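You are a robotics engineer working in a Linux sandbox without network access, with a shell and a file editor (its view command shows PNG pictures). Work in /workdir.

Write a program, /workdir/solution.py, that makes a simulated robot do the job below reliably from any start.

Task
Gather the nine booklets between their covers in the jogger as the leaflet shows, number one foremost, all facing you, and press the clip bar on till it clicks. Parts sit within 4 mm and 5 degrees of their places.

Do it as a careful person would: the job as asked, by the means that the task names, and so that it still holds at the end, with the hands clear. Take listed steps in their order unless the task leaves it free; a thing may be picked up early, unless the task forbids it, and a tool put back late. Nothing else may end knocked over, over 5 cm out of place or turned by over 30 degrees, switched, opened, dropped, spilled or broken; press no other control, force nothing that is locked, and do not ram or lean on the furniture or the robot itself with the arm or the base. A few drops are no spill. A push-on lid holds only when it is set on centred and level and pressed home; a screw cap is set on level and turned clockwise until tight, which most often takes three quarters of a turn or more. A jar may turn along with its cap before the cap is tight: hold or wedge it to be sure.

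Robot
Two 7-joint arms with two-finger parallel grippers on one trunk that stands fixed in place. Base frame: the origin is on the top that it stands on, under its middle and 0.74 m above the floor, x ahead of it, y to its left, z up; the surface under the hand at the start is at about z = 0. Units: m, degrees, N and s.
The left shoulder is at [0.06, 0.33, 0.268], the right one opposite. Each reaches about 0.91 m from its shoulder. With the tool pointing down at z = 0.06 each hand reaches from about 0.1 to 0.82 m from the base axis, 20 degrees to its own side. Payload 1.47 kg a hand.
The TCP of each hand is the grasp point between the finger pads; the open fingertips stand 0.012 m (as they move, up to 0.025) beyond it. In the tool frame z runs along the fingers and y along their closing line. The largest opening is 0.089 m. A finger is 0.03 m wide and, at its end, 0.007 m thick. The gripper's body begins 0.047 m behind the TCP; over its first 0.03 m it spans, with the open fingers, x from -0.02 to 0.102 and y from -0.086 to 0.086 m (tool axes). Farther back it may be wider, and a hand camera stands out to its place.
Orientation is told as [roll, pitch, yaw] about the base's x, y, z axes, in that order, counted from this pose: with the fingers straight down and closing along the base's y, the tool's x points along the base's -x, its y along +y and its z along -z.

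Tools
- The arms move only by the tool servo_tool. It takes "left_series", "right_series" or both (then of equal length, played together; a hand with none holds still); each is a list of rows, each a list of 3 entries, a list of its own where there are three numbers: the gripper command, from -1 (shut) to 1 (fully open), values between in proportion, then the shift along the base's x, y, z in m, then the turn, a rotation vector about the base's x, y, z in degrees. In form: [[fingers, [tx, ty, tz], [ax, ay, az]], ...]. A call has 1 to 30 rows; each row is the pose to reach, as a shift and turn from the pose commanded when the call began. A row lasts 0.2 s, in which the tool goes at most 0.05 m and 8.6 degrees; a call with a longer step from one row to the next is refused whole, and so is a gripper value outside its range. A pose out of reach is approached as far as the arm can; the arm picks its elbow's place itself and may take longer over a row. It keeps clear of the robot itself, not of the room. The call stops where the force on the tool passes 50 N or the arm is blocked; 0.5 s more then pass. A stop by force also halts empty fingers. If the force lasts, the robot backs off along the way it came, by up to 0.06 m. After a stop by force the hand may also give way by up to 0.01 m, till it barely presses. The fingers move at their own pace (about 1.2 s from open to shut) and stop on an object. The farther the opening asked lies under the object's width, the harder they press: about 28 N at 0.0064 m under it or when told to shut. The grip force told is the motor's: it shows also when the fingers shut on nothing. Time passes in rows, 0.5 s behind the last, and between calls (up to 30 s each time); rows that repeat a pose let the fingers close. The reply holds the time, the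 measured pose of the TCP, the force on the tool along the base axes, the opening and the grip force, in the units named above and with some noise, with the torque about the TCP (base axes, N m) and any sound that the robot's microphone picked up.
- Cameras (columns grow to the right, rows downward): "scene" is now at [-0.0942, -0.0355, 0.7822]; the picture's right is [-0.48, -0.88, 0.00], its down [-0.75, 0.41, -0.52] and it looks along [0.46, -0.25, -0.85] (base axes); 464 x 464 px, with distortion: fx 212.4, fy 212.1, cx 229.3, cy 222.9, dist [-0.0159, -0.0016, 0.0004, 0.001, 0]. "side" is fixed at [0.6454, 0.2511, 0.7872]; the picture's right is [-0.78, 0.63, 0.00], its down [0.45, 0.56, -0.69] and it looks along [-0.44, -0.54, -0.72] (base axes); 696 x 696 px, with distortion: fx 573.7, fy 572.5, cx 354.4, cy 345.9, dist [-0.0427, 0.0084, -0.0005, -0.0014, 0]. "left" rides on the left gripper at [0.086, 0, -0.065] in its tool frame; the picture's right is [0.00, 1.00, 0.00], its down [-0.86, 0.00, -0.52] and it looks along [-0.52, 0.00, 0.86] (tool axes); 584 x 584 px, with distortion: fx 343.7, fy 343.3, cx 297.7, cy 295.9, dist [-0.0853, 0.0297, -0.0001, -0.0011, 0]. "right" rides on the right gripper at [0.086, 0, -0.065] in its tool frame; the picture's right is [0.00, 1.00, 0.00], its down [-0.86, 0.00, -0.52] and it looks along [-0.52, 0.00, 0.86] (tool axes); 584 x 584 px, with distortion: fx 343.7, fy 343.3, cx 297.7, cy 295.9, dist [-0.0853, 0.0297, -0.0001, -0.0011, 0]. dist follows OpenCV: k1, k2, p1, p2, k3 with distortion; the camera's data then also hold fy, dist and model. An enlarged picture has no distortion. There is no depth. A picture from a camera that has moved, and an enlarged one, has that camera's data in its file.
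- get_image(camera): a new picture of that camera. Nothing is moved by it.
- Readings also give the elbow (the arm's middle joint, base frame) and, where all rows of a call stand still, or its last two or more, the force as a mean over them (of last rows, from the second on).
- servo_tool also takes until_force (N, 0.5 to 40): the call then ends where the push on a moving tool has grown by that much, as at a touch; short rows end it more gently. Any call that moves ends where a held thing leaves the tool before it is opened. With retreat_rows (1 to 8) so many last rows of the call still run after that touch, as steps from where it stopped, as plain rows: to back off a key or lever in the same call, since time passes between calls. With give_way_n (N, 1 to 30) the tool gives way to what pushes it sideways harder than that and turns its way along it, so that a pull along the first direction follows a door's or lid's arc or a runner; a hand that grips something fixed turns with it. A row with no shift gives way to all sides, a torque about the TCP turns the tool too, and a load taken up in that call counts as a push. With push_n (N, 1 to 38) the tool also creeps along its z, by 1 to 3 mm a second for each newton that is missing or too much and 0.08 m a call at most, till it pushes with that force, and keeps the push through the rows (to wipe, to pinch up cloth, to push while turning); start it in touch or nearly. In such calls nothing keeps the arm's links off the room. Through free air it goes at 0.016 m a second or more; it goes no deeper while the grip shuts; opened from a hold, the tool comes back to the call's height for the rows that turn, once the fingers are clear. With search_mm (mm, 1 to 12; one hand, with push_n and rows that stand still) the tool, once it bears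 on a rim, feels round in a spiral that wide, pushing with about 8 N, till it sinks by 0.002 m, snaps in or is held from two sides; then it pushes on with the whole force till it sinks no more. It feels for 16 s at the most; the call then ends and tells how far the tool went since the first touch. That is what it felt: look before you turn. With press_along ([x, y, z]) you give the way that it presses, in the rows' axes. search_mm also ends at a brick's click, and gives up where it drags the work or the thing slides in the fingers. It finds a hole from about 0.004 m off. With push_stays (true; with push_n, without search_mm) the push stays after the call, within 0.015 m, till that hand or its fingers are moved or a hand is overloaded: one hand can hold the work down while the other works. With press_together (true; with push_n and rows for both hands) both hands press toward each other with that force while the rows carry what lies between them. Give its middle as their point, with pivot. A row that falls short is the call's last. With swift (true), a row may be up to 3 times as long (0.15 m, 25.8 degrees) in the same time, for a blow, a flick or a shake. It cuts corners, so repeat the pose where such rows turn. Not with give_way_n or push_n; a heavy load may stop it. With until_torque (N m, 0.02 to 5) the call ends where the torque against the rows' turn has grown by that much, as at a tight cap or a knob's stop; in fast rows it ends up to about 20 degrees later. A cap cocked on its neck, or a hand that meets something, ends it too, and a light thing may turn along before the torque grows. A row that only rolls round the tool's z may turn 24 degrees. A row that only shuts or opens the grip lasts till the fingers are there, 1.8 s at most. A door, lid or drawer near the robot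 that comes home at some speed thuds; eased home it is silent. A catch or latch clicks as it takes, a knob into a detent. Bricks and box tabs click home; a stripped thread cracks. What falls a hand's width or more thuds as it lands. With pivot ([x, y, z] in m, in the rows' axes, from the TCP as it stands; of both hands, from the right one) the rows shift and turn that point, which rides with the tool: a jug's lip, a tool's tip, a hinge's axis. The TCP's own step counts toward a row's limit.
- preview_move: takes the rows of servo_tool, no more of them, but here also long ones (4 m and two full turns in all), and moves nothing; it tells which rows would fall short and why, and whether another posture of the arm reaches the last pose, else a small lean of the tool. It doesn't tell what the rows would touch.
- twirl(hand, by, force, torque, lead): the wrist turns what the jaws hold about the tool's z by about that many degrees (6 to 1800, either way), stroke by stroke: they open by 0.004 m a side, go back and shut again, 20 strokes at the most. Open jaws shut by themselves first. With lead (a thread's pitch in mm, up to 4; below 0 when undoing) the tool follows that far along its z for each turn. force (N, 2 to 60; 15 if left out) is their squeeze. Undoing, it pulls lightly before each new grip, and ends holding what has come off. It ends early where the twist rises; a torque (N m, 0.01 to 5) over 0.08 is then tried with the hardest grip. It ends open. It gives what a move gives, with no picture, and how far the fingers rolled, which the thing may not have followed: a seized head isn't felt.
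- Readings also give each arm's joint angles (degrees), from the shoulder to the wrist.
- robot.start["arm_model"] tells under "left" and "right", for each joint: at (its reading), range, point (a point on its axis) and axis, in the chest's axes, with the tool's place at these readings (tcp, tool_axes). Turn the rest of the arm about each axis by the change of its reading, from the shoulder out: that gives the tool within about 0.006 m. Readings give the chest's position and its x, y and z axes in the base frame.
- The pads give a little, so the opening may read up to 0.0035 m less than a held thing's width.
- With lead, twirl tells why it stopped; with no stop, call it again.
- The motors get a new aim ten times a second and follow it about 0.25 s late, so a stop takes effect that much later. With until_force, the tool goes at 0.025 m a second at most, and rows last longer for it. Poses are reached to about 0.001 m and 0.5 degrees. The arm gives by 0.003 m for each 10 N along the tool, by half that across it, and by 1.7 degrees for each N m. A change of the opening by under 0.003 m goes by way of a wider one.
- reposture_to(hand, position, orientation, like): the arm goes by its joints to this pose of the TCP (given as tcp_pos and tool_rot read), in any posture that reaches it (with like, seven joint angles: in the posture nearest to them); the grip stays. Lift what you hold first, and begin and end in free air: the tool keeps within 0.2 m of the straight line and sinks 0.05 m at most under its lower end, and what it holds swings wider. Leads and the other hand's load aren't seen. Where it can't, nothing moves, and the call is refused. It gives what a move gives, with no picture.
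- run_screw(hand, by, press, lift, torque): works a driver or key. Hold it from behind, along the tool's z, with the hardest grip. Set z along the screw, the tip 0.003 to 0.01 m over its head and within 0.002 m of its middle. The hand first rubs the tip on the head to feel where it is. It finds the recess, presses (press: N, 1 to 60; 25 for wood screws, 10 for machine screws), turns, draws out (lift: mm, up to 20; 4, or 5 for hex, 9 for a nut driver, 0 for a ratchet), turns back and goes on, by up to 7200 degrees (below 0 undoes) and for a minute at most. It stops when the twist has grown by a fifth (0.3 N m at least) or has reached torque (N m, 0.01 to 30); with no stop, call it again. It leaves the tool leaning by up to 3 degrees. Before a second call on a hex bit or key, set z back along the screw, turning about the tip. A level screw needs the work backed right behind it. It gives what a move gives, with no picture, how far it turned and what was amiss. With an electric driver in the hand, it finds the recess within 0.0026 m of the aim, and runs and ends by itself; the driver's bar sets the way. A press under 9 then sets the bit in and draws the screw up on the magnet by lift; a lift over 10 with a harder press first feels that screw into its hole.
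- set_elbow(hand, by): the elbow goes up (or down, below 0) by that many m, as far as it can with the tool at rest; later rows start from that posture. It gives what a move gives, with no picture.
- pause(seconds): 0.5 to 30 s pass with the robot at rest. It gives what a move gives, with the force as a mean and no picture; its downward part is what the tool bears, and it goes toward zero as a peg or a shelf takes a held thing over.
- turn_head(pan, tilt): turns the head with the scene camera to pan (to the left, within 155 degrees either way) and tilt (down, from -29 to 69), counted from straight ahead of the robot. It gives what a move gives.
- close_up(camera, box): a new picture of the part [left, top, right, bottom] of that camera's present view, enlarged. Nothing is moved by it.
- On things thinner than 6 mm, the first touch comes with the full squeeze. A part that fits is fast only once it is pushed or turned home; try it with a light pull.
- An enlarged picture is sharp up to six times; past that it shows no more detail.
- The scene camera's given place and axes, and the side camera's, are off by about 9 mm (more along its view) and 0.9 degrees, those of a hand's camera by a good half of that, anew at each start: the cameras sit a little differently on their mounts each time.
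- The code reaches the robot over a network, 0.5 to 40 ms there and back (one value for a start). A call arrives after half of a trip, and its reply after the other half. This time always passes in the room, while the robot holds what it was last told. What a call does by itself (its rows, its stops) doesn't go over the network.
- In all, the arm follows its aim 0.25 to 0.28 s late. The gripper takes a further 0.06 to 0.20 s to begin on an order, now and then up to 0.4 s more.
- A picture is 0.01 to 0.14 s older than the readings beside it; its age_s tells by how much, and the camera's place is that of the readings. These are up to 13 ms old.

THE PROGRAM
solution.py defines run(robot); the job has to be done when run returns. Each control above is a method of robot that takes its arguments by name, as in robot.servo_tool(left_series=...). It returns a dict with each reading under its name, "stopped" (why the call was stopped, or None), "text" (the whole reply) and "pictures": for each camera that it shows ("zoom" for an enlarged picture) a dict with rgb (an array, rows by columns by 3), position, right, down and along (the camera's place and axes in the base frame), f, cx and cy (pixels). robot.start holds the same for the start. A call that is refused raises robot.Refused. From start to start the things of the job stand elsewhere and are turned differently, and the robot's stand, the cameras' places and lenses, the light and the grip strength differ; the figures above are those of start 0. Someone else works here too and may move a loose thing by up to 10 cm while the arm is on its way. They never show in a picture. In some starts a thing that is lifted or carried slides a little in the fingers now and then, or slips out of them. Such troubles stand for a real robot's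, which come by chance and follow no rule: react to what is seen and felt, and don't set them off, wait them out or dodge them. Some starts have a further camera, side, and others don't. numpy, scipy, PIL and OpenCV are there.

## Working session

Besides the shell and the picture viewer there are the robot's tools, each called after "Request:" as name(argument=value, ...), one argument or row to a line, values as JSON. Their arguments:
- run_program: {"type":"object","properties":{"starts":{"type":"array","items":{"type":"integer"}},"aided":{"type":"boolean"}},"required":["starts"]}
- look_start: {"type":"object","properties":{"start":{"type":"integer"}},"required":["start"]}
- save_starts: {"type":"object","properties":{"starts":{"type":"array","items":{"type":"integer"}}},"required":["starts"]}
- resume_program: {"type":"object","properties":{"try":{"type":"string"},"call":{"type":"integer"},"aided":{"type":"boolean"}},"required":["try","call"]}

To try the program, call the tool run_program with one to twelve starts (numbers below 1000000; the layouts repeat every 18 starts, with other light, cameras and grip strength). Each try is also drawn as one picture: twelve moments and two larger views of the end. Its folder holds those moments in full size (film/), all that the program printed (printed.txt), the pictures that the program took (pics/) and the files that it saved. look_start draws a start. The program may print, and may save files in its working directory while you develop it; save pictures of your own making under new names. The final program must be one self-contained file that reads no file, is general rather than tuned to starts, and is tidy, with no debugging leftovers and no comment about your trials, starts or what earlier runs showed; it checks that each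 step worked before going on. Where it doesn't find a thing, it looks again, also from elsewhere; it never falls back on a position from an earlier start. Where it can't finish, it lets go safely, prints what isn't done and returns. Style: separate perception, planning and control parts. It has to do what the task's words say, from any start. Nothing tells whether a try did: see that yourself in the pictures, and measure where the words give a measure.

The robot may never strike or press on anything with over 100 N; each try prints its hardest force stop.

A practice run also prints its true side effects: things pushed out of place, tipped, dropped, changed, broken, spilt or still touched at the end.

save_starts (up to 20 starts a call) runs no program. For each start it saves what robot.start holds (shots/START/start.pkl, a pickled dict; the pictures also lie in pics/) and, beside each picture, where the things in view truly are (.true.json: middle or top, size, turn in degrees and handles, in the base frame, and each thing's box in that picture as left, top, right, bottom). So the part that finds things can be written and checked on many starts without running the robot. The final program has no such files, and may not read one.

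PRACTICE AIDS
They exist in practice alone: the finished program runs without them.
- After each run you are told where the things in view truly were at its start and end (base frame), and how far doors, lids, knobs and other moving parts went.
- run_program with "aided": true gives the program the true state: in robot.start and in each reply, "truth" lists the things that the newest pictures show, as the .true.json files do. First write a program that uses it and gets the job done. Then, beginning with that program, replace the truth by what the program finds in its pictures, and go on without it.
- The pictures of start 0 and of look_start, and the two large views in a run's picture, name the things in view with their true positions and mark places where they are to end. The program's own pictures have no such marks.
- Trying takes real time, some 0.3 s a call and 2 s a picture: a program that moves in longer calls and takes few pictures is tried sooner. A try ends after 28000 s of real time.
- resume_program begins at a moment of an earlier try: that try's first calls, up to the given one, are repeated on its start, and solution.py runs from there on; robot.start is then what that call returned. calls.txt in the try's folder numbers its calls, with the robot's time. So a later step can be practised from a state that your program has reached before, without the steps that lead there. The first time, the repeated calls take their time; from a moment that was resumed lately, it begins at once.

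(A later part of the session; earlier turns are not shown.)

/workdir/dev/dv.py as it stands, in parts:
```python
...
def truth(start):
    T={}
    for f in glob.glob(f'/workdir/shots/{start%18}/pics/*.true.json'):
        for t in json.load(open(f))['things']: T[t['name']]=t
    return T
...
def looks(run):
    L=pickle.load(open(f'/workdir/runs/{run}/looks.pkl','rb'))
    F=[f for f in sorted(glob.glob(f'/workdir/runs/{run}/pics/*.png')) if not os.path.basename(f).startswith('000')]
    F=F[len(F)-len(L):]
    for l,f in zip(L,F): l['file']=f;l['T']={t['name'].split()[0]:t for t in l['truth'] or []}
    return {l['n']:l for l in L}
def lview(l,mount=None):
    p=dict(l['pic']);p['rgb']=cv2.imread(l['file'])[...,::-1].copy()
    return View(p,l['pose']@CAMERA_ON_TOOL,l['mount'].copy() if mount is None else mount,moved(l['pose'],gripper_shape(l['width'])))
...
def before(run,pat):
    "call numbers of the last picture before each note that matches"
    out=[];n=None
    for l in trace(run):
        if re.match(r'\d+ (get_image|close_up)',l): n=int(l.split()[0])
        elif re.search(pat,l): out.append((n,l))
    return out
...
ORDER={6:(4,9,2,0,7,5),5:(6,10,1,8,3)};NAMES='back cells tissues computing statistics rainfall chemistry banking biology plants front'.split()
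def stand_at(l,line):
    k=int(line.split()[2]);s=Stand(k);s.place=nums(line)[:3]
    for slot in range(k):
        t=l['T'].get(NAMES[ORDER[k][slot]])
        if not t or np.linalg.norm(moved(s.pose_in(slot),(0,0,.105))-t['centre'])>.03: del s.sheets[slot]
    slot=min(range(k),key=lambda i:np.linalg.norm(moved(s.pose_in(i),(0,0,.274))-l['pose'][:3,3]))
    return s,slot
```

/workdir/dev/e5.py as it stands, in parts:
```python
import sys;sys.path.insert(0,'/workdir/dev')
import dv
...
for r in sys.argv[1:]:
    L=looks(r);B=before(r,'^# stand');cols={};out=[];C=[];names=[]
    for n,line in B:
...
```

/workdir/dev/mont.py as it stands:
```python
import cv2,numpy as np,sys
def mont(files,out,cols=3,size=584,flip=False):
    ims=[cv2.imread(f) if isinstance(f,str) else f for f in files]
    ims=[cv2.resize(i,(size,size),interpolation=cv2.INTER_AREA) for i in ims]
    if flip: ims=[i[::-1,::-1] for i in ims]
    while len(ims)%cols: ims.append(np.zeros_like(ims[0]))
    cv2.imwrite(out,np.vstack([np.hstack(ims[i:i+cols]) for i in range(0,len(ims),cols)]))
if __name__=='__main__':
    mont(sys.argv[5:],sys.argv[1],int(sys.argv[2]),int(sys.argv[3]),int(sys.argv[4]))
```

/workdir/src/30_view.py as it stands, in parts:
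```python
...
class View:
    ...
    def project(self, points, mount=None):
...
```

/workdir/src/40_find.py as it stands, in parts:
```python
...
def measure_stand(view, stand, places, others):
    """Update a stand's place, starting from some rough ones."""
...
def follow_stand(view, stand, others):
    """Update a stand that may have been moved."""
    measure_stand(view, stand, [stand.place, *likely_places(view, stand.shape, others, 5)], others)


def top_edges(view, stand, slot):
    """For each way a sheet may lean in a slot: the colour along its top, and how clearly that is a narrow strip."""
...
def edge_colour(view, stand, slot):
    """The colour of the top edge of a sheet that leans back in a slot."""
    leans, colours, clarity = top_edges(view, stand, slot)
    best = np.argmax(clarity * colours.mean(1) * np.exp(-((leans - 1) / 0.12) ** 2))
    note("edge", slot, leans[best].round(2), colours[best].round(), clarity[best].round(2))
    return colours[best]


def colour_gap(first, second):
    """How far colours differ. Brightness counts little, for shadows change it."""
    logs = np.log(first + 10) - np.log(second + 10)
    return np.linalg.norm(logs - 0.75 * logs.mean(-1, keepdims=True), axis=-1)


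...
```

```bash
cd /workdir && cat > /tmp/a.py <<'EOF'
import sys;sys.path.insert(0,'/workdir/dev')
import dv
from dv import *
dv.note=lambda *a:0
for r in ('012_start2','012_start3','012_start4','012_start10'):
    L=looks(r);B=before(r,'^# stand');cols={}
    for n,line in B[:4]:
        s,slot=stand_at(L[n],line);v=lview(L[n])
        if 'zoom' in L[n]['file']:
            measure_stand(lview(L[n-1]),s,[s.place],())
            for i in s.sheets: cols[s.slots,i]=edge_colour(v,s,i)
            continue
        follow_stand(v,s,());le,c,cl=top_edges(v,s,slot);ref=cols[s.slots,slot]
        m=np.sqrt(cl)*np.exp(-(colour_gap(c,ref)/.25)**2)
        print(r,NAMES[ORDER[s.slots][slot]],ref.round())
        for _ in range(3):
            b=m.argmax();print('    %.2f m%.2f cl%.2f'%(le[b],m[b],cl[b]),c[max(b-10,0)].round(),c[b].round(),c[min(b+10,len(c)-1)].round());m[abs(le-le[b])<.15]=0
EOF
python3 /tmp/a.py
```

```text
012_start2 back [109. 107.  97.]
    1.05 m0.39 cl0.18 [84. 81. 69.] [91. 89. 80.] [82. 80. 67.]
    0.60 m0.32 cl0.17 [30. 20. 10.] [85. 83. 69.] [85. 83. 70.]
    -1.06 m0.22 cl1.65 [51. 11. 11.] [169. 103. 106.] [71. 36. 37.]
012_start2 cells [114.  80.  52.]
    1.00 m0.68 cl0.71 [48. 34. 22.] [84. 59. 38.] [55. 40. 25.]
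    -0.88 m0.30 cl0.33 [196. 183. 146.] [77. 67. 46.] [74. 64. 44.]
    0.61 m0.18 cl0.20 [47. 35. 21.] [60. 45. 29.] [57. 42. 27.]
012_start3 front [195. 181. 141.]
    1.05 m0.82 cl0.95 [66. 62. 45.] [153. 141. 108.] [92. 87. 71.]
    -1.18 m0.12 cl0.09 [104. 100.  85.] [104. 101.  85.] [47. 79. 40.]
    1.22 m0.05 cl0.04 [110. 101.  78.] [91. 87. 74.] [90. 86. 73.]
012_start3 cells [98. 68. 43.]
    -0.04 m0.59 cl0.40 [78. 57. 33.] [85. 64. 40.] [30. 19.  6.]
    0.23 m0.47 cl0.27 [34. 21.  5.] [91. 71. 43.] [90. 68. 41.]
    0.64 m0.46 cl0.30 [82. 62. 37.] [74. 54. 34.] [87. 83. 70.]
012_start4 back [88. 85. 77.]
    1.09 m0.62 cl0.47 [88. 85. 74.] [71. 69. 62.] [88. 83. 71.]
    0.67 m0.46 cl0.36 [25. 17.  8.] [85. 77. 62.] [85. 78. 60.]
    0.94 m0.34 cl0.13 [87. 80. 68.] [89. 84. 72.] [73. 70. 62.]
012_start4 cells [98. 68. 45.]
    0.99 m0.70 cl1.09 [105. 100.  86.] [64. 44. 29.] [37. 26. 16.]
    0.53 m0.35 cl0.28 [62. 48. 32.] [65. 50. 34.] [107. 102.  88.]
    0.33 m0.26 cl0.24 [33. 28. 17.] [56. 43. 28.] [62. 48. 32.]
012_start10 front [225. 219. 177.]
    1.06 m0.71 cl0.73 [105. 104.  86.] [173. 169. 136.] [102. 103.  86.]
    0.51 m0.08 cl0.13 [43. 33. 19.] [101. 104.  90.] [103. 104.  91.]
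    -1.18 m0.07 cl0.08 [109. 112.  98.] [107. 112.  97.] [56. 96. 54.]
012_start10 cells [115.  85.  58.]
    1.00 m0.69 cl0.83 [109. 107.  93.] [81. 61. 41.] [41. 32. 20.]
    0.05 m0.43 cl0.34 [73. 56. 33.] [79. 63. 40.] [41. 28. 11.]
    0.30 m0.42 cl0.26 [43. 28. 11.] [89. 71. 44.] [86. 68. 42.]
```

```bash
cd /workdir && for r in runs/010_* runs/011_* runs/012_*; do echo "== $r: $(grep -v '^ ' $r/printed.txt | cut -c1-70 | head -8 | tr '\n' ';')"; done; grep -n -A40 '== bar' runs/012_start10/trace.txt | head -32 | cut -c1-250
```

```text
== runs/010_start0: 
== runs/010_start1: 
== runs/010_start10: 
== runs/010_start14: 
== runs/010_start15: 
== runs/010_start16: 
== runs/010_start4: 
== runs/010_start6: 
== runs/011_start0: booklet 8: stopped in row 7 (right hand): the held thing left the tool;bar: the hand fell short;Traceback (most recent call last):;<run_path>.Trouble: the hand fell short;;During handling of the above exception, another exception occurred:;;Traceback (most recent call last):;
== runs/011_start14: 
== runs/012_start1: jogger: it could not be measured;jogger: it could not be measured;jogger: it could not be measured;Not done: gave up on the jogger;
== runs/012_start10: booklet 4: it is not where it should be;booklet 4: a stand could not be made out;clip bar: the hand met something;clip bar: the hand met something;clip bar: the hand fell short;clip bar: the hand met something;clip bar: the hand fell short;clip bar: the hand met something;
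== runs/012_start11: booklet 1 settle it is not where it should be;clip bar: it did not click;clip bar: it did not click;clip bar: it did not click;clip bar: it did not click;clip bar: it did not click;clip bar: it did not click;Not done: gave up on the clip bar;
== runs/012_start2: booklet 8: stopped in row 8 (right hand): the held thing left the tool;booklet 8: it is not where it should be;booklet 8: it is not where it should be;booklet 8: it is not where it should be;booklet 8: it is not where it should be;booklet 8: it is not where it should be;Not done: gave up on the booklet 8;
== runs/012_start3: 
== runs/012_start4: booklet 4: it is not where it should be;booklet 1: it is not where it should be;
== runs/012_start5: booklet 6: stopped in row 7 (right hand): the held thing left the tool;booklet 1 settle it is not where it should be;clip bar: stopped in row 7 (right hand): the held thing left the tool;clip bar: it did not click;clip bar: it did not click;clip bar: it did not click;clip bar: it did not click;clip bar: what the hand holds could not be made out;
== runs/012_start6: jogger: it could not be measured;jogger: it could not be measured;jogger: it could not be measured;Not done: gave up on the jogger;
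== runs/012_start7: booklet 4 settle it is not where it should be;front cover settle it is not where it should be;clip bar: it did not click;clip bar: what the hand holds could not be made out;clip bar: what the hand holds could not be made out;clip bar: what the hand holds could not be made out;clip bar: what the hand holds could not be made out;clip bar: what the hand holds could not be made out;
== runs/012_start9: jogger: it could not be measured;jogger: it could not be measured;jogger: it could not be measured;Not done: gave up on the jogger;
315:# == bar
316-224 servo r 416.0  [0.387,-0.2225,0.3119] [-13.0,-0.1,-179.1] [0.2,-0.5,0.8] [0.0,-0.06,0.02] 0.0481 0.0 [20,-29,-8,132,9,75,10]  
317-225 repos r 417.6  [0.2274,-0.1806,0.4589] [-0.3,21.3,-175.6] [-0.2,-0.6,0.0] [0.0,0.01,0.01] 0.0481 0.1 [58,-54,1,124,-16,97,51]  
318-226 servo r 418.7  [0.2278,-0.1805,0.4586] [-0.1,21.1,-175.6] [-0.5,0.3,0.0] [-0.02,0.0,0.02] 0.0481 0.1 [58,-54,1,124,-16,97,51]  
319-227 get_image {'camera': 'right'} 
320-# bar Fit(values=array([ 0.2454, -0.1666, 91.7917]), support=1.0, count=127)
321-228 repos r 421.6  [0.2454,-0.1665,0.3331] [0.0,-20.1,-88.0] [-0.3,0.0,1.0] [0.02,0.01,0.02] 0.0481 0.0 [53,-33,1,128,-12,100,-39]  
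322-229 preview_move {} ['every row is in reach']
323-# grip [  0. -20.   0.]
324-230 servo r 424.4  [0.2443,-0.1666,0.1034] [0.1,-20.0,-88.1] [-0.5,-0.3,0.2] [0.01,0.01,-0.02] 0.0481 0.1 [51,-20,1,158,-15,58,-31]  
325-231 get_image {'camera': 'right'} 
326-# bar Fit(values=array([ 0.246 , -0.1659, 91.6695]), support=0.8311688311688312, count=308)
327-232 servo r 426.9 {'until_force': 6} [0.246,-0.1668,0.077] [0.4,-20.0,-88.3] [-0.1,0.1,0.6] [-0.02,-0.01,0.0] 0.0481 0.1 [50,-15,2,160,-16,52,-29] STOP ['stopped in row 8 (right hand): touch']
328-#! clip bar: the hand met something
329:# == bar
330-233 servo r 428.0  [0.246,-0.1667,0.0771] [0.3,-20.0,-88.2] [0.8,0.0,-0.3] [-0.03,-0.01,0.02] 0.0481 0.0 [50,-15,1,160,-16,52,-29]  
331-234 servo r 430.4  [0.2461,-0.1647,0.2996] [0.1,-20.0,-88.5] [0.0,-0.1,-1.0] [0.03,0.01,-0.01] 0.0481 0.1 [50,-33,3,134,-11,94,-39]  
332-235 repos r 432.2  [0.2986,-0.2315,0.4586] [0.1,20.8,-75.5] [1.1,0.1,-0.5] [-0.02,-0.01,-0.03] 0.0481 0.0 [1,-36,0,112,21,108,-98]  
333-236 servo r 433.4  [0.2987,-0.2313,0.4586] [0.0,20.7,-75.6] [-0.7,-0.1,-0.6] [-0.04,0.03,-0.02] 0.0481 0.3 [1,-36,0,112,21,108,-98]  
334-237 get_image {'camera': 'right'} 
335-# bar Fit(values=array([ 0.2485, -0.2238, 92.3858]), support=0.9523809523809523, count=126)
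336-238 repos r 435.5  [0.2484,-0.2238,0.3324] [-0.1,-19.9,-87.4] [-0.2,0.0,-0.3] [0.01,0.0,0.02] 0.0481 0.1 [46,-42,1,134,-14,101,-48]  
337-239 preview_move {} ['every row is in reach']
338-# grip [  0. -20.   0.]
339-240 servo r 438.3  [0.2509,-0.2152,0.1114] [3.5,-19.9,-86.9] [-8.9,10.1,16.4] [-0.26,-1.47,0.77] 0.0488 2.3 [44,-32,2,166,-19,58,-36]  
340-241 get_image {'camera': 'right'} 
341-# bar Fit(values=array([  0.2496,  -0.2246, -87.6687]), support=0.8188405797101449, count=276)
342-242 servo r 439.8 {'until_force': 6} [0.2514,-0.2119,0.1097] [5.3,-20.1,-86.3] [-3.4,6.5,5.7] [-0.18,-0.6,0.44] 0.0484 1.5 [45,-32,3,167,-20,57,-35] STOP ['stopped in row 3 (right hand): touch']
343-#! clip bar: the hand met something
344:# == bar
345-243 servo r 440.9  [0.2513,-0.2118,0.1098] [5.2,-20.0,-86.4] [-5.4,5.1,4.8] [-0.22,-0.61,0.47] 0.0484 1.2 [45,-32,3,167,-20,57,-35]  
346-#! clip bar: the hand fell short
```

```bash
cd /workdir && cat > /tmp/a.py <<'EOF'
import sys;sys.path.insert(0,'/workdir/dev')
from dv import *
L=looks('012_start10')
for n in (227,231,237,241): print(n,L[n]['T']['clip']['centre'],L[n]['T']['clip']['yaw'])
mont([L[n]['file'] for n in (227,231,237,241)]+sorted(glob.glob('runs/012_start10/film/*'))[-2:],'v/a.png',3,560)
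print(sorted(glob.glob('runs/012_start10/film/*')))
for i in range(18):
    T=truth(i);print(i,*[(k[:5],*T[k]['centre'][:2],T[k]['yaw']) for k in ('paper jogger','clip bar','long slotted stand','short slotted stand') if k in T])
EOF
python3 /tmp/a.py
```

```text
227 [0.246, -0.167, 0.011] -88.0
231 [0.246, -0.167, 0.011] -88.0
237 [0.249, -0.225, 0.011] -88.0
241 [0.249, -0.225, 0.011] -88.0
['runs/012_start10/film/00_0s.png', 'runs/012_start10/film/01_22s.png', 'runs/012_start10/film/02_46s.png', 'runs/012_start10/film/03_74s.png', 'runs/012_start10/film/04_98s.png', 'runs/012_start10/film/05_125s.png', 'runs/012_start10/film/06_158s.png', 'runs/012_start10/film/07_202s.png', 'runs/012_start10/film/08_252s.png', 'runs/012_start10/film/09_313s.png', 'runs/012_start10/film/10_392s.png', 'runs/012_start10/film/11_477s.png']
0 ('paper', 0.378, -0.243, -86.0) ('clip ', 0.182, -0.136, -63.0) ('long ', 0.239, -0.479, -92.0) ('short', 0.387, -0.016, -89.0)
1 ('paper', 0.392, -0.206, 107.0) ('clip ', 0.242, -0.175, -90.0) ('short', 0.247, 0.052, -98.0)
2 ('paper', 0.367, -0.122, -84.0) ('clip ', 0.19, -0.088, -57.0) ('long ', 0.411, -0.371, -108.0) ('short', 0.231, 0.112, -107.0)
3 ('paper', 0.337, -0.242, 92.0) ('clip ', 0.197, -0.184, -93.0) ('long ', 0.332, -0.505, -77.0) ('short', 0.266, 0.078, -92.0)
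4 ('paper', 0.339, -0.173, -93.0) ('clip ', 0.142, -0.095, -99.0) ('long ', 0.291, -0.443, -126.0) ('short', 0.302, 0.061, -77.0)
5 ('paper', 0.376, -0.237, -80.0) ('clip ', 0.213, -0.261, -112.0) ('long ', 0.296, -0.491, -114.0) ('short', 0.288, 0.057, -119.0)
6 ('paper', 0.277, -0.202, -90.0) ('clip ', 0.106, -0.164, -58.0) ('long ', 0.346, -0.417, -88.0) ('short', 0.244, 0.089, -91.0)
7 ('paper', 0.318, -0.188, -75.0) ('clip ', 0.109, -0.162, -97.0) ('long ', 0.343, -0.433, -83.0) ('short', 0.299, 0.073, -98.0)
8 ('paper', 0.35, -0.097, -69.0) ('clip ', 0.177, -0.028, -98.0) ('long ', 0.396, -0.362, -112.0) ('short', 0.367, 0.175, -116.0)
9 ('paper', 0.364, -0.194, 92.0) ('clip ', 0.177, -0.151, -96.0) ('long ', 0.31, -0.466, -56.0) ('short', 0.236, 0.055, -107.0)
10 ('paper', 0.385, -0.176, -179.0) ('clip ', 0.246, -0.167, -88.0) ('long ', 0.328, -0.437, -64.0) ('short', 0.215, 0.049, -110.0)
11 ('paper', 0.298, -0.131, -101.0) ('clip ', 0.115, -0.065, -66.0) ('short', 0.333, 0.158, -83.0)
12 ('paper', 0.35, -0.224, -78.0) ('clip ', 0.199, -0.22, -84.0) ('long ', 0.36, -0.465, -91.0) ('short', 0.255, 0.06, -62.0)
13 ('paper', 0.353, -0.2, -77.0) ('clip ', 0.199, -0.22, -89.0) ('long ', 0.303, -0.449, -79.0) ('short', 0.317, 0.029, -97.0)
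14 ('paper', 0.316, 0.162, -79.0) ('clip ', 0.158, 0.121, -92.0) ('long ', 0.353, -0.134, -121.0) ('short', 0.293, 0.435, -113.0)
15 ('paper', 0.354, -0.207, 80.0) ('clip ', 0.202, -0.216, -81.0) ('long ', 0.283, -0.479, -122.0) ('short', 0.347, 0.072, -62.0)
16 ('paper', 0.391, -0.217, -162.0) ('clip ', 0.206, -0.229, -109.0) ('long ', 0.257, -0.475, -54.0) ('short', 0.391, 0.062, -74.0)
17 ('paper', 0.348, -0.177, 82.0) ('clip ', 0.113, -0.129, -60.0) ('long ', 0.323, -0.417, -107.0) ('short', 0.285, 0.102, -65.0)
```

View /workdir/v/a.png

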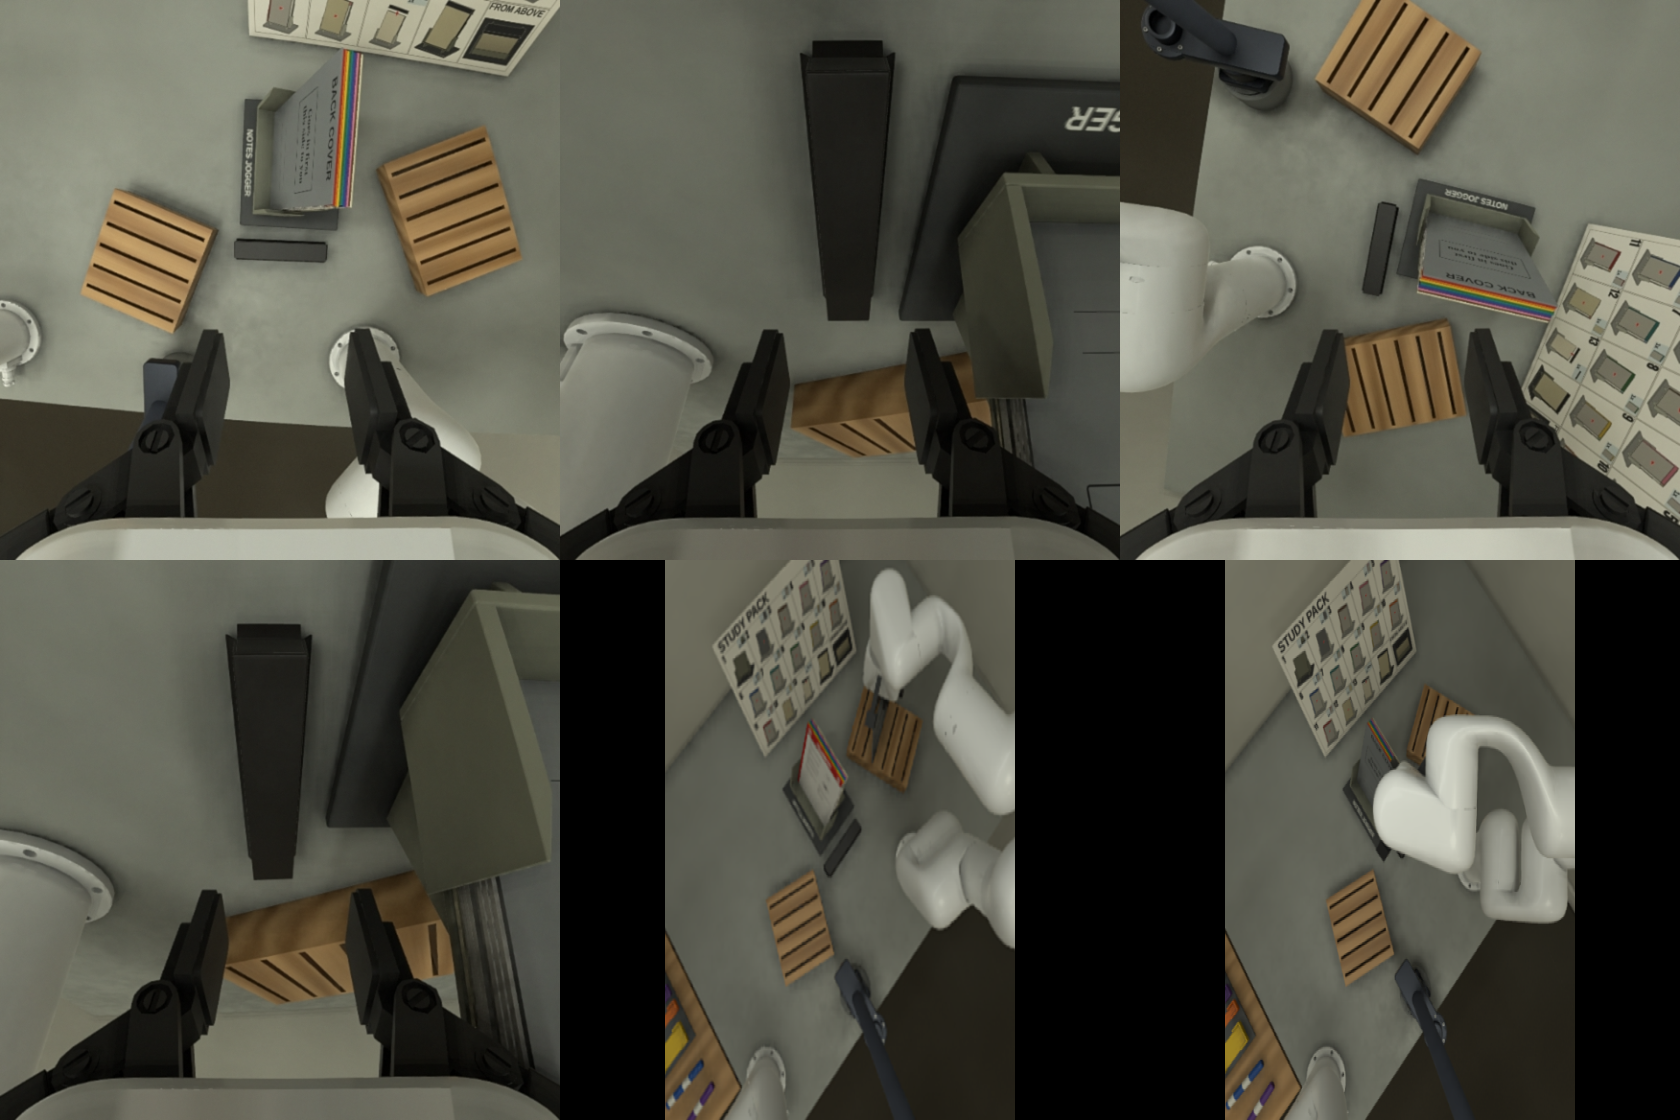

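```bash
cd /workdir && for r in 012_start3 012_start4 012_start5 012_start7 012_start10 012_start11; do echo "== $r"; grep -E '^# (seat|regrip|touch)' runs/$r/trace.txt | sed 's/# //; s/  */ /g; s/touch /t/; s/ [0-9]*$//' | tr '\n' ' ' | sed 's/seat/\n  /g' | head -13 | cut -c1-90 | paste - - ; done; cat > /tmp/a.py <<'EOF'
import sys;sys.path.insert(0,'/workdir/dev')
from dv import *
from scipy.optimize import least_squares
L=looks('012_start10')
def bp(n,px,z=0):
    v=lview(L[n]);return least_squares(lambda p:v.project(np.r_[p,z])-np.array(px)*584/560,[.2,-.1]).x
print(bp(237,(1254-1120,75)),bp(237,(1290-1120,75)),bp(227,(178,352)),bp(227,(365,358)),bp(227,(365,328)),bp(237,(1285-1120,50),.12))
EOF
python3 /tmp/a.py
```

```text
== 012_start3
t0.1 	   [ 0.4 -0.9 0. ] [-0. 0. -0.2] 0.89 t-0.5 
   [-0.3 -0.6 0. ] [-0. -0. -0.1] 0.95 t-0.5 	   [ 0.9 0.4 -0. ] [ 0. 0. -0.] 0.93 t0.5 
   [-0.3 -0.9 0. ] [-0. -0. -0.1] 0.96 t0.3 	   [-0.6 0.2 -0. ] [ 0. -0. -0.2] 0.91 t-0.0 
   [ 0.5 0.3 -0. ] [ 0.1 0. -0. ] 0.86 t0.2 	   [-0.5 -0.5 -0. ] [-0. -0. 0.] 0.85 t-0.1 
   [0.2 0.4 0. ] [ 0. 0. -0.] 0.95 t-0.5 	   [-0.8 -0.3 0. ] [ 0.1 -0. -0.1] 0.88 t0.0 
   [-0.1 0.6 -0. ] [ 0.1 0. -0.1] 0.9 t-0.3 	   [0.2 0.3 0. ] [-0. 0. 0.] 0.84 
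== 012_start4
t0.1 	   [0.7 0.3 0. ] [0.1 0. 0.1] 0.76 t0.3 
   [ 0.4 0.1 -0. ] [ 0. 0. -0.1] 0.74 t-0.4 	   [0.2 0.2 0. ] [ 0.1 -0. -0.1] 0.83 t-0.7 
   [ 0.6 0.3 -0. ] [ 0. 0. -0.2] 0.84 t0.9 	   [0.2 0.1 0. ] [ 0. 0. -0.1] 0.69 t0.6 
   [ 0.9 -4.5 -0. ] [-1.2 0. -0.1] 0.74 t-0.1 	   [-0.2 -0.4 0. ] [-0.1 -0. -0.1] 0.91 t-0.0 
   [ 0.8 -0.3 0. ] [-0.1 0. -0.2] 0.89 t-0.4 	   [ 1. 0.3 -0. ] [ 0. 0. -0.1] 0.69 t0.6 
   [-0.3 0. 0. ] [-0.1 -0. -0.2] 0.88 t0.1 	   [ 0.8 -0. 0. ] [-0. 0. -0.2] 0.88 
== 012_start5
t1.4 	   [-0.5 0.2 0. ] [ 0.2 -0. -0.2] 0.88 t-0.3 
   [-0.3 -0.9 0. ] [-0. -0. -0.1] 0.92 t11.3 t11.1 	   [-0.3 -0.2 0. ] [ 0. -0. 0.] 0.84 t0.6 
   [-0.2 -1.1 0. ] [-0.1 -0. -0.1] 0.93 t0.2 	   [ 0.6 0.5 -0. ] [ 0.1 0. -0.3] 0.92 t0.4 
   [ 0.2 -0.3 0. ] [ 0. 0. -0.] 0.91 t-0.6 	   [ 0.1 -0.7 0. ] [-0.1 0. -0.1] 0.89 t-0.1 
   [-0.5 -0.6 0. ] [ 0. -0. -0.1] 0.86 t0.8 	   [-0.3 -0.8 0. ] [-0.1 -0. -0.1] 0.87 regrip t22.2 t22.1 
   [ -0. -41.2 0.2] [-11. -0. -0.1] 0.52 t0.3 	   [-0.1 -0.2 0. ] [ 0. -0. -0.] 0.82 
== 012_start7
t0.7 	   [-0.1 -0. 0. ] [-0.1 -0. -0.1] 0.81 t1.0 
   [-0.8 0.2 0. ] [-0. -0. -0.2] 0.88 t-0.1 	   [0.2 0. 0.1] [-0.1 0. -0.2] 0.87 t0.4 
   [-0.9 0.1 0. ] [-0. -0. -0.2] 0.9 t2.9 t2.9 	   [-0.3 0. 0. ] [-0.1 -0. -0.1] 0.87 t4.7 t4.6 
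   [0.2 0. 0. ] [-0. -0. -0.2] 0.9 regrip t22.2 t22.3 	   [ -0.3 -35.3 0. ] [-9.6 -0. -0.1] 0.45 t0.5 
   [-1.2 -0.2 0. ] [-0.1 -0. -0.1] 0.78 t-0.1 	   [-0.2 -0.5 0. ] [-0.1 -0. -0.2] 0.76 t-0.5 
   [-0.1 -0.2 0. ] [-0.1 -0. -0.3] 0.75 regrip t22.5 t22.6 	   [ -0.6 -40.1 0. ] [-11. -0. -0.1] 0.44 
== 012_start10
t-0.1 	   [ 0.4 -0.8 0. ] [-0.3 0. -0.1] 0.71 t-0.5 
   [-0.2 -0.3 0. ] [-0.2 -0. -0.1] 0.79 t0.7 	   [ 0.1 -0.4 0. ] [-0.2 0. -0.2] 0.76 t0.5 
   [ 0.4 -0.6 0. ] [-0.2 0. -0.1] 0.75 t-0.7 	   [ 0.5 -0.4 0. ] [-0.2 0. -0.2] 0.7 t0.5 
   [ 0.1 -0.3 0. ] [-0.2 0. -0.1] 0.72 t0.8 	   [-0.3 -0.5 0. ] [-0.3 -0. -0.2] 0.72 t0.4 
   [ 0.7 -0.6 0. ] [-0.3 0. -0.2] 0.72 t0.0 	   [0.2 0. 0. ] [-0.2 0. -0.2] 0.72 t0.6 
   [-0.2 -0.2 0. ] [-0.2 0. -0.2] 0.74 t-0.6 	   [-0.1 0.2 0. ] [-0.2 0. -0.1] 0.66 
== 012_start11
t1.1 	   [0.1 0.6 0. ] [0.1 0. 0.1] 0.7 t1.1 
   [-0.9 -0.6 0.1] [-0.2 -0. -0.2] 0.87 t1.2 	   [-0.4 0.4 0. ] [ 0.1 0. -0.1] 0.73 t1.0 
   [-0.8 0.4 0. ] [ 0.1 -0. -0.1] 0.72 t0.5 	   [-0.8 0.6 0. ] [ 0.1 -0. -0.1] 0.71 t0.8 
   [-0.4 0.6 0. ] [ 0.2 -0. -0. ] 0.7 t0.2 	   [0.8 0.1 0.1] [-0.2 0. -0.2] 0.86 t1.1 
   [-0.8 0.4 0. ] [ 0.1 -0. -0. ] 0.72 t0.5 	   [-0.6 0.7 -0. ] [ 0.1 -0. -0.1] 0.71 regrip t22.0 t22.2 
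   [ 0.1 -40.5 0.1] [-11. 0. -0.1] 0.62 t0.2 	   [ 0.6 -0.1 0. ] [-0.2 0. -0.2] 0.9 
[-0.0158  0.0016] [0.0423 0.0143] [0.0473 0.0079] [ 0.0615 -0.3336] [ 0.1183 -0.3267] [0.0817 0.0026]
```

```bash
cd /workdir && grep -h -B2 'STOP.*left the tool' runs/012_start{2,5}/trace.txt | cut -c1-250; grep -A14 '== booklet 9' runs/012_start3/trace.txt | cut -c1-220; grep -A24 '== bar' runs/012_start3/trace.txt | cut -c1-220
```

```text
68 servo r 117.6 {'until_force': 6} [0.41,-0.3707,0.2109] [-5.5,0.1,-108.5] [-0.2,-0.3,0.5] [0.02,-0.03,-0.01] 0.0159 0.1 [-6,-17,-1,136,1,66,-79]  
69 servo r 119.3  [0.41,-0.3707,0.2108] [-5.4,0.1,-108.5] [0.0,0.0,1.2] [-0.03,-0.06,0.01] 0.0021 24.2 [-6,-17,-1,137,1,66,-79]  
70 servo r 121.3  [0.414,-0.3719,0.393] [-4.7,0.2,-108.5] [0.1,-1.0,1.9] [-0.04,-0.1,-0.01] 0.0002 22.5 [-5,-18,-2,107,1,95,-78] STOP ['stopped in row 8 (right hand): the held thing left the tool']
--
101 servo r 178.7 {'until_force': 6} [0.2314,-0.4607,0.2112] [5.1,-0.1,65.5] [0.4,0.0,-0.8] [0.0,0.01,0.01] 0.0161 0.0 [-36,-49,0,158,-1,76,78]  
102 servo r 180.2  [0.231,-0.4605,0.211] [5.3,-0.2,65.6] [-1.2,0.4,0.6] [0.06,0.12,0.02] 0.0021 24.6 [-36,-49,0,158,-1,77,78]  
103 servo r 182.0  [0.234,-0.4603,0.3793] [4.6,0.1,65.5] [-1.7,-0.5,1.2] [-0.01,-0.06,0.01] 0.0 22.8 [-37,-45,1,128,-1,101,78] STOP ['stopped in row 7 (right hand): the held thing left the tool']
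--
229 servo r 410.3 {'until_force': 6} [0.213,-0.2596,0.0325] [0.1,-19.8,-112.2] [0.7,-0.7,-0.1] [0.01,0.0,-0.01] 0.0482 0.0 [35,-22,0,175,-15,45,-20]  
230 servo r 412.0  [0.2131,-0.2596,0.0327] [0.1,-19.8,-112.2] [-0.1,-0.3,0.6] [-0.02,0.01,0.04] 0.028 27.9 [35,-22,0,175,-15,45,-20]  
231 servo r 413.9  [0.2136,-0.26,0.2119] [0.5,-19.1,-112.2] [-0.6,-0.4,0.6] [-0.01,0.04,-0.05] 0.0002 15.4 [38,-50,0,158,-10,89,-28] STOP ['stopped in row 7 (right hand): the held thing left the tool']
# == booklet 9
48 repos r 83.9  [0.2951,0.0768,0.3105] [-5.4,0.0,-92.3] [-0.1,-0.3,0.2] [0.05,-0.01,0.01] 0.0159 0.1 [54,0,4,102,5,80,-31]  
49 preview_move {} ['every row is in reach']
50 servo r 85.4  [0.2928,0.0765,0.2808] [-5.4,0.0,-92.4] [0.2,0.3,0.9] [0.02,-0.02,0.02] 0.0159 0.0 [53,0,4,108,5,75,-31]  
51 get_image {'camera': 'right'} 
# stand 5 Fit(values=array([  0.2663,   0.0784, -92.2831,   0.0994,   0.056 ,   0.0372,   0.0023]), support=0.8708388814913449, count=751)
# tint 0.01
52 servo r 90.5 {'until_force': 6} [0.2836,0.0778,0.2106] [-5.4,0.0,-92.4] [-0.8,0.4,0.8] [0.01,-0.01,0.0] 0.0159 0.1 [54,2,6,117,5,64,-31]  
53 servo r 92.2  [0.2837,0.0778,0.2105] [-5.4,0.0,-92.4] [-0.3,-0.5,0.4] [0.01,0.0,-0.06] 0.0019 23.8 [54,2,6,117,5,64,-31]  
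54 servo r 94.8  [0.2874,0.0777,0.458] [-5.4,0.0,-92.4] [-0.2,-0.8,-0.3] [-0.02,-0.01,0.0] 0.0019 24.3 [52,7,7,70,4,106,-28]  
55 repos r 98.1  [0.3102,-0.2426,0.4634] [-0.1,-0.1,92.2] [-0.1,0.1,-1.0] [0.01,-0.02,0.0] 0.0019 24.1 [18,-34,0,108,0,106,107]  
56 servo r 100.1  [0.3001,-0.2434,0.3346] [-7.8,-0.1,92.2] [0.6,0.1,0.3] [-0.03,0.04,-0.01] 0.0019 24.7 [19,-51,2,141,-1,82,108]  
57 close_up {'camera': 'right', 'box': [253, 102, 364, 213]} 
# slide [0.3 0.2 4.1] [0.1 0.  0.6] 0.85 288
58 servo r 102.9  [0.3148,-0.2426,0.2466] [-7.8,-0.1,92.2] [0.3,0.1,-0.2] [0.0,0.03,0.03] 0.0019 24.1 [18,-50,2,155,-1,67,108]  
# == bar
208 servo r 391.2  [0.291,-0.2426,0.313] [12.9,0.1,-87.9] [-0.2,-0.2,0.3] [0.01,-0.01,-0.01] 0.0478 0.1 [20,-59,3,150,-2,77,-70]  
209 repos r 394.9  [0.1833,-0.2229,0.4584] [0.1,20.7,161.6] [0.1,0.4,0.2] [0.02,0.02,0.03] 0.0478 0.1 [74,-56,1,122,-21,114,84]  
210 servo r 396.1  [0.1833,-0.2229,0.4584] [0.1,20.7,161.7] [0.2,0.3,-0.5] [0.01,-0.03,-0.05] 0.0478 0.0 [74,-56,1,122,-21,114,84]  
211 get_image {'camera': 'right'} 
# bar Fit(values=array([  0.1963,  -0.184 , -93.0508]), support=0.984375, count=128)
212 repos r 398.6  [0.1961,-0.184,0.3326] [0.2,19.9,87.0] [0.1,0.8,0.7] [-0.01,-0.04,0.01] 0.0478 0.0 [56,-40,2,133,-9,105,150]  
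213 preview_move {} ['every row is in reach']
# grip [-31.2567   0.     177.2654]
214 servo r 401.3  [0.196,-0.1841,0.1027] [-0.1,19.9,87.0] [0.5,-0.3,0.2] [0.0,-0.01,-0.01] 0.0478 0.1 [55,-29,3,165,-10,62,156]  
215 get_image {'camera': 'right'} 
# bar Fit(values=array([  0.1971,  -0.1839, -93.107 ]), support=0.8091286307053942, count=241)
216 servo r 406.2 {'until_force': 6} [0.1969,-0.184,0.033] [-0.1,19.9,87.0] [-0.6,0.2,0.2] [0.0,0.01,0.02] 0.0478 0.0 [52,-14,4,168,-14,43,160]  
217 servo r 408.0  [0.1969,-0.184,0.0331] [-0.1,19.9,87.0] [0.8,-0.5,-0.2] [0.01,0.02,-0.01] 0.0281 27.8 [52,-14,4,168,-14,44,160]  
218 servo r 410.7  [0.197,-0.1839,0.3204] [-0.1,19.9,87.0] [-0.2,1.0,-1.4] [0.03,-0.01,0.01] 0.0281 28.1 [56,-40,2,135,-9,103,150]  
219 repos r 411.8  [0.2499,-0.2446,0.3199] [-21.1,18.7,85.0] [-0.2,-0.1,-0.1] [0.0,0.01,-0.02] 0.0281 27.9 [55,-58,2,148,-26,95,146]  
220 servo r 413.9  [0.2669,-0.2441,0.2731] [-21.1,18.7,85.0] [0.3,0.6,-0.4] [-0.02,-0.02,0.0] 0.0281 28.3 [54,-57,-1,155,-28,86,148]  
221 get_image {'camera': 'right'} 
# slide [ 1.1  0.7 -0.3] [0.2 1.  0.3] 0.8 205
222 servo r 416.0  [0.2707,-0.2429,0.2616] [-21.3,19.4,84.9] [-0.6,0.3,0.5] [0.03,0.0,-0.05] 0.0281 28.0 [54,-56,-1,157,-29,84,149]  
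223 servo r 420.2 {'until_force': 12} [0.281,-0.2418,0.2358] [-21.3,19.0,84.9] [-0.4,1.8,0.2] [0.03,-0.02,0.04] 0.0281 28.1 [53,-54,-3,160,-31,79,150] STOP ['heard: snap', 'stopped in row 18 (right hand): touch']
# 12 [-1.2  0.4 -0.2] ['heard: snap']
224 servo r 421.8  [0.281,-0.2416,0.2357] [-21.3,19.8,84.9] [-0.2,0.2,0.3] [-0.01,0.02,-0.02] 0.0486 0.1 [53,-53,-3,160,-31,79,150]  
225 servo r 423.7  [0.2462,-0.2441,0.3298] [-21.3,19.7,84.7] [0.6,-0.5,1.0] [0.01,0.0,-0.02] 0.0486 0.0 [54,-57,3,146,-26,96,146]  
226 get_image {'camera': 'right'} 
```

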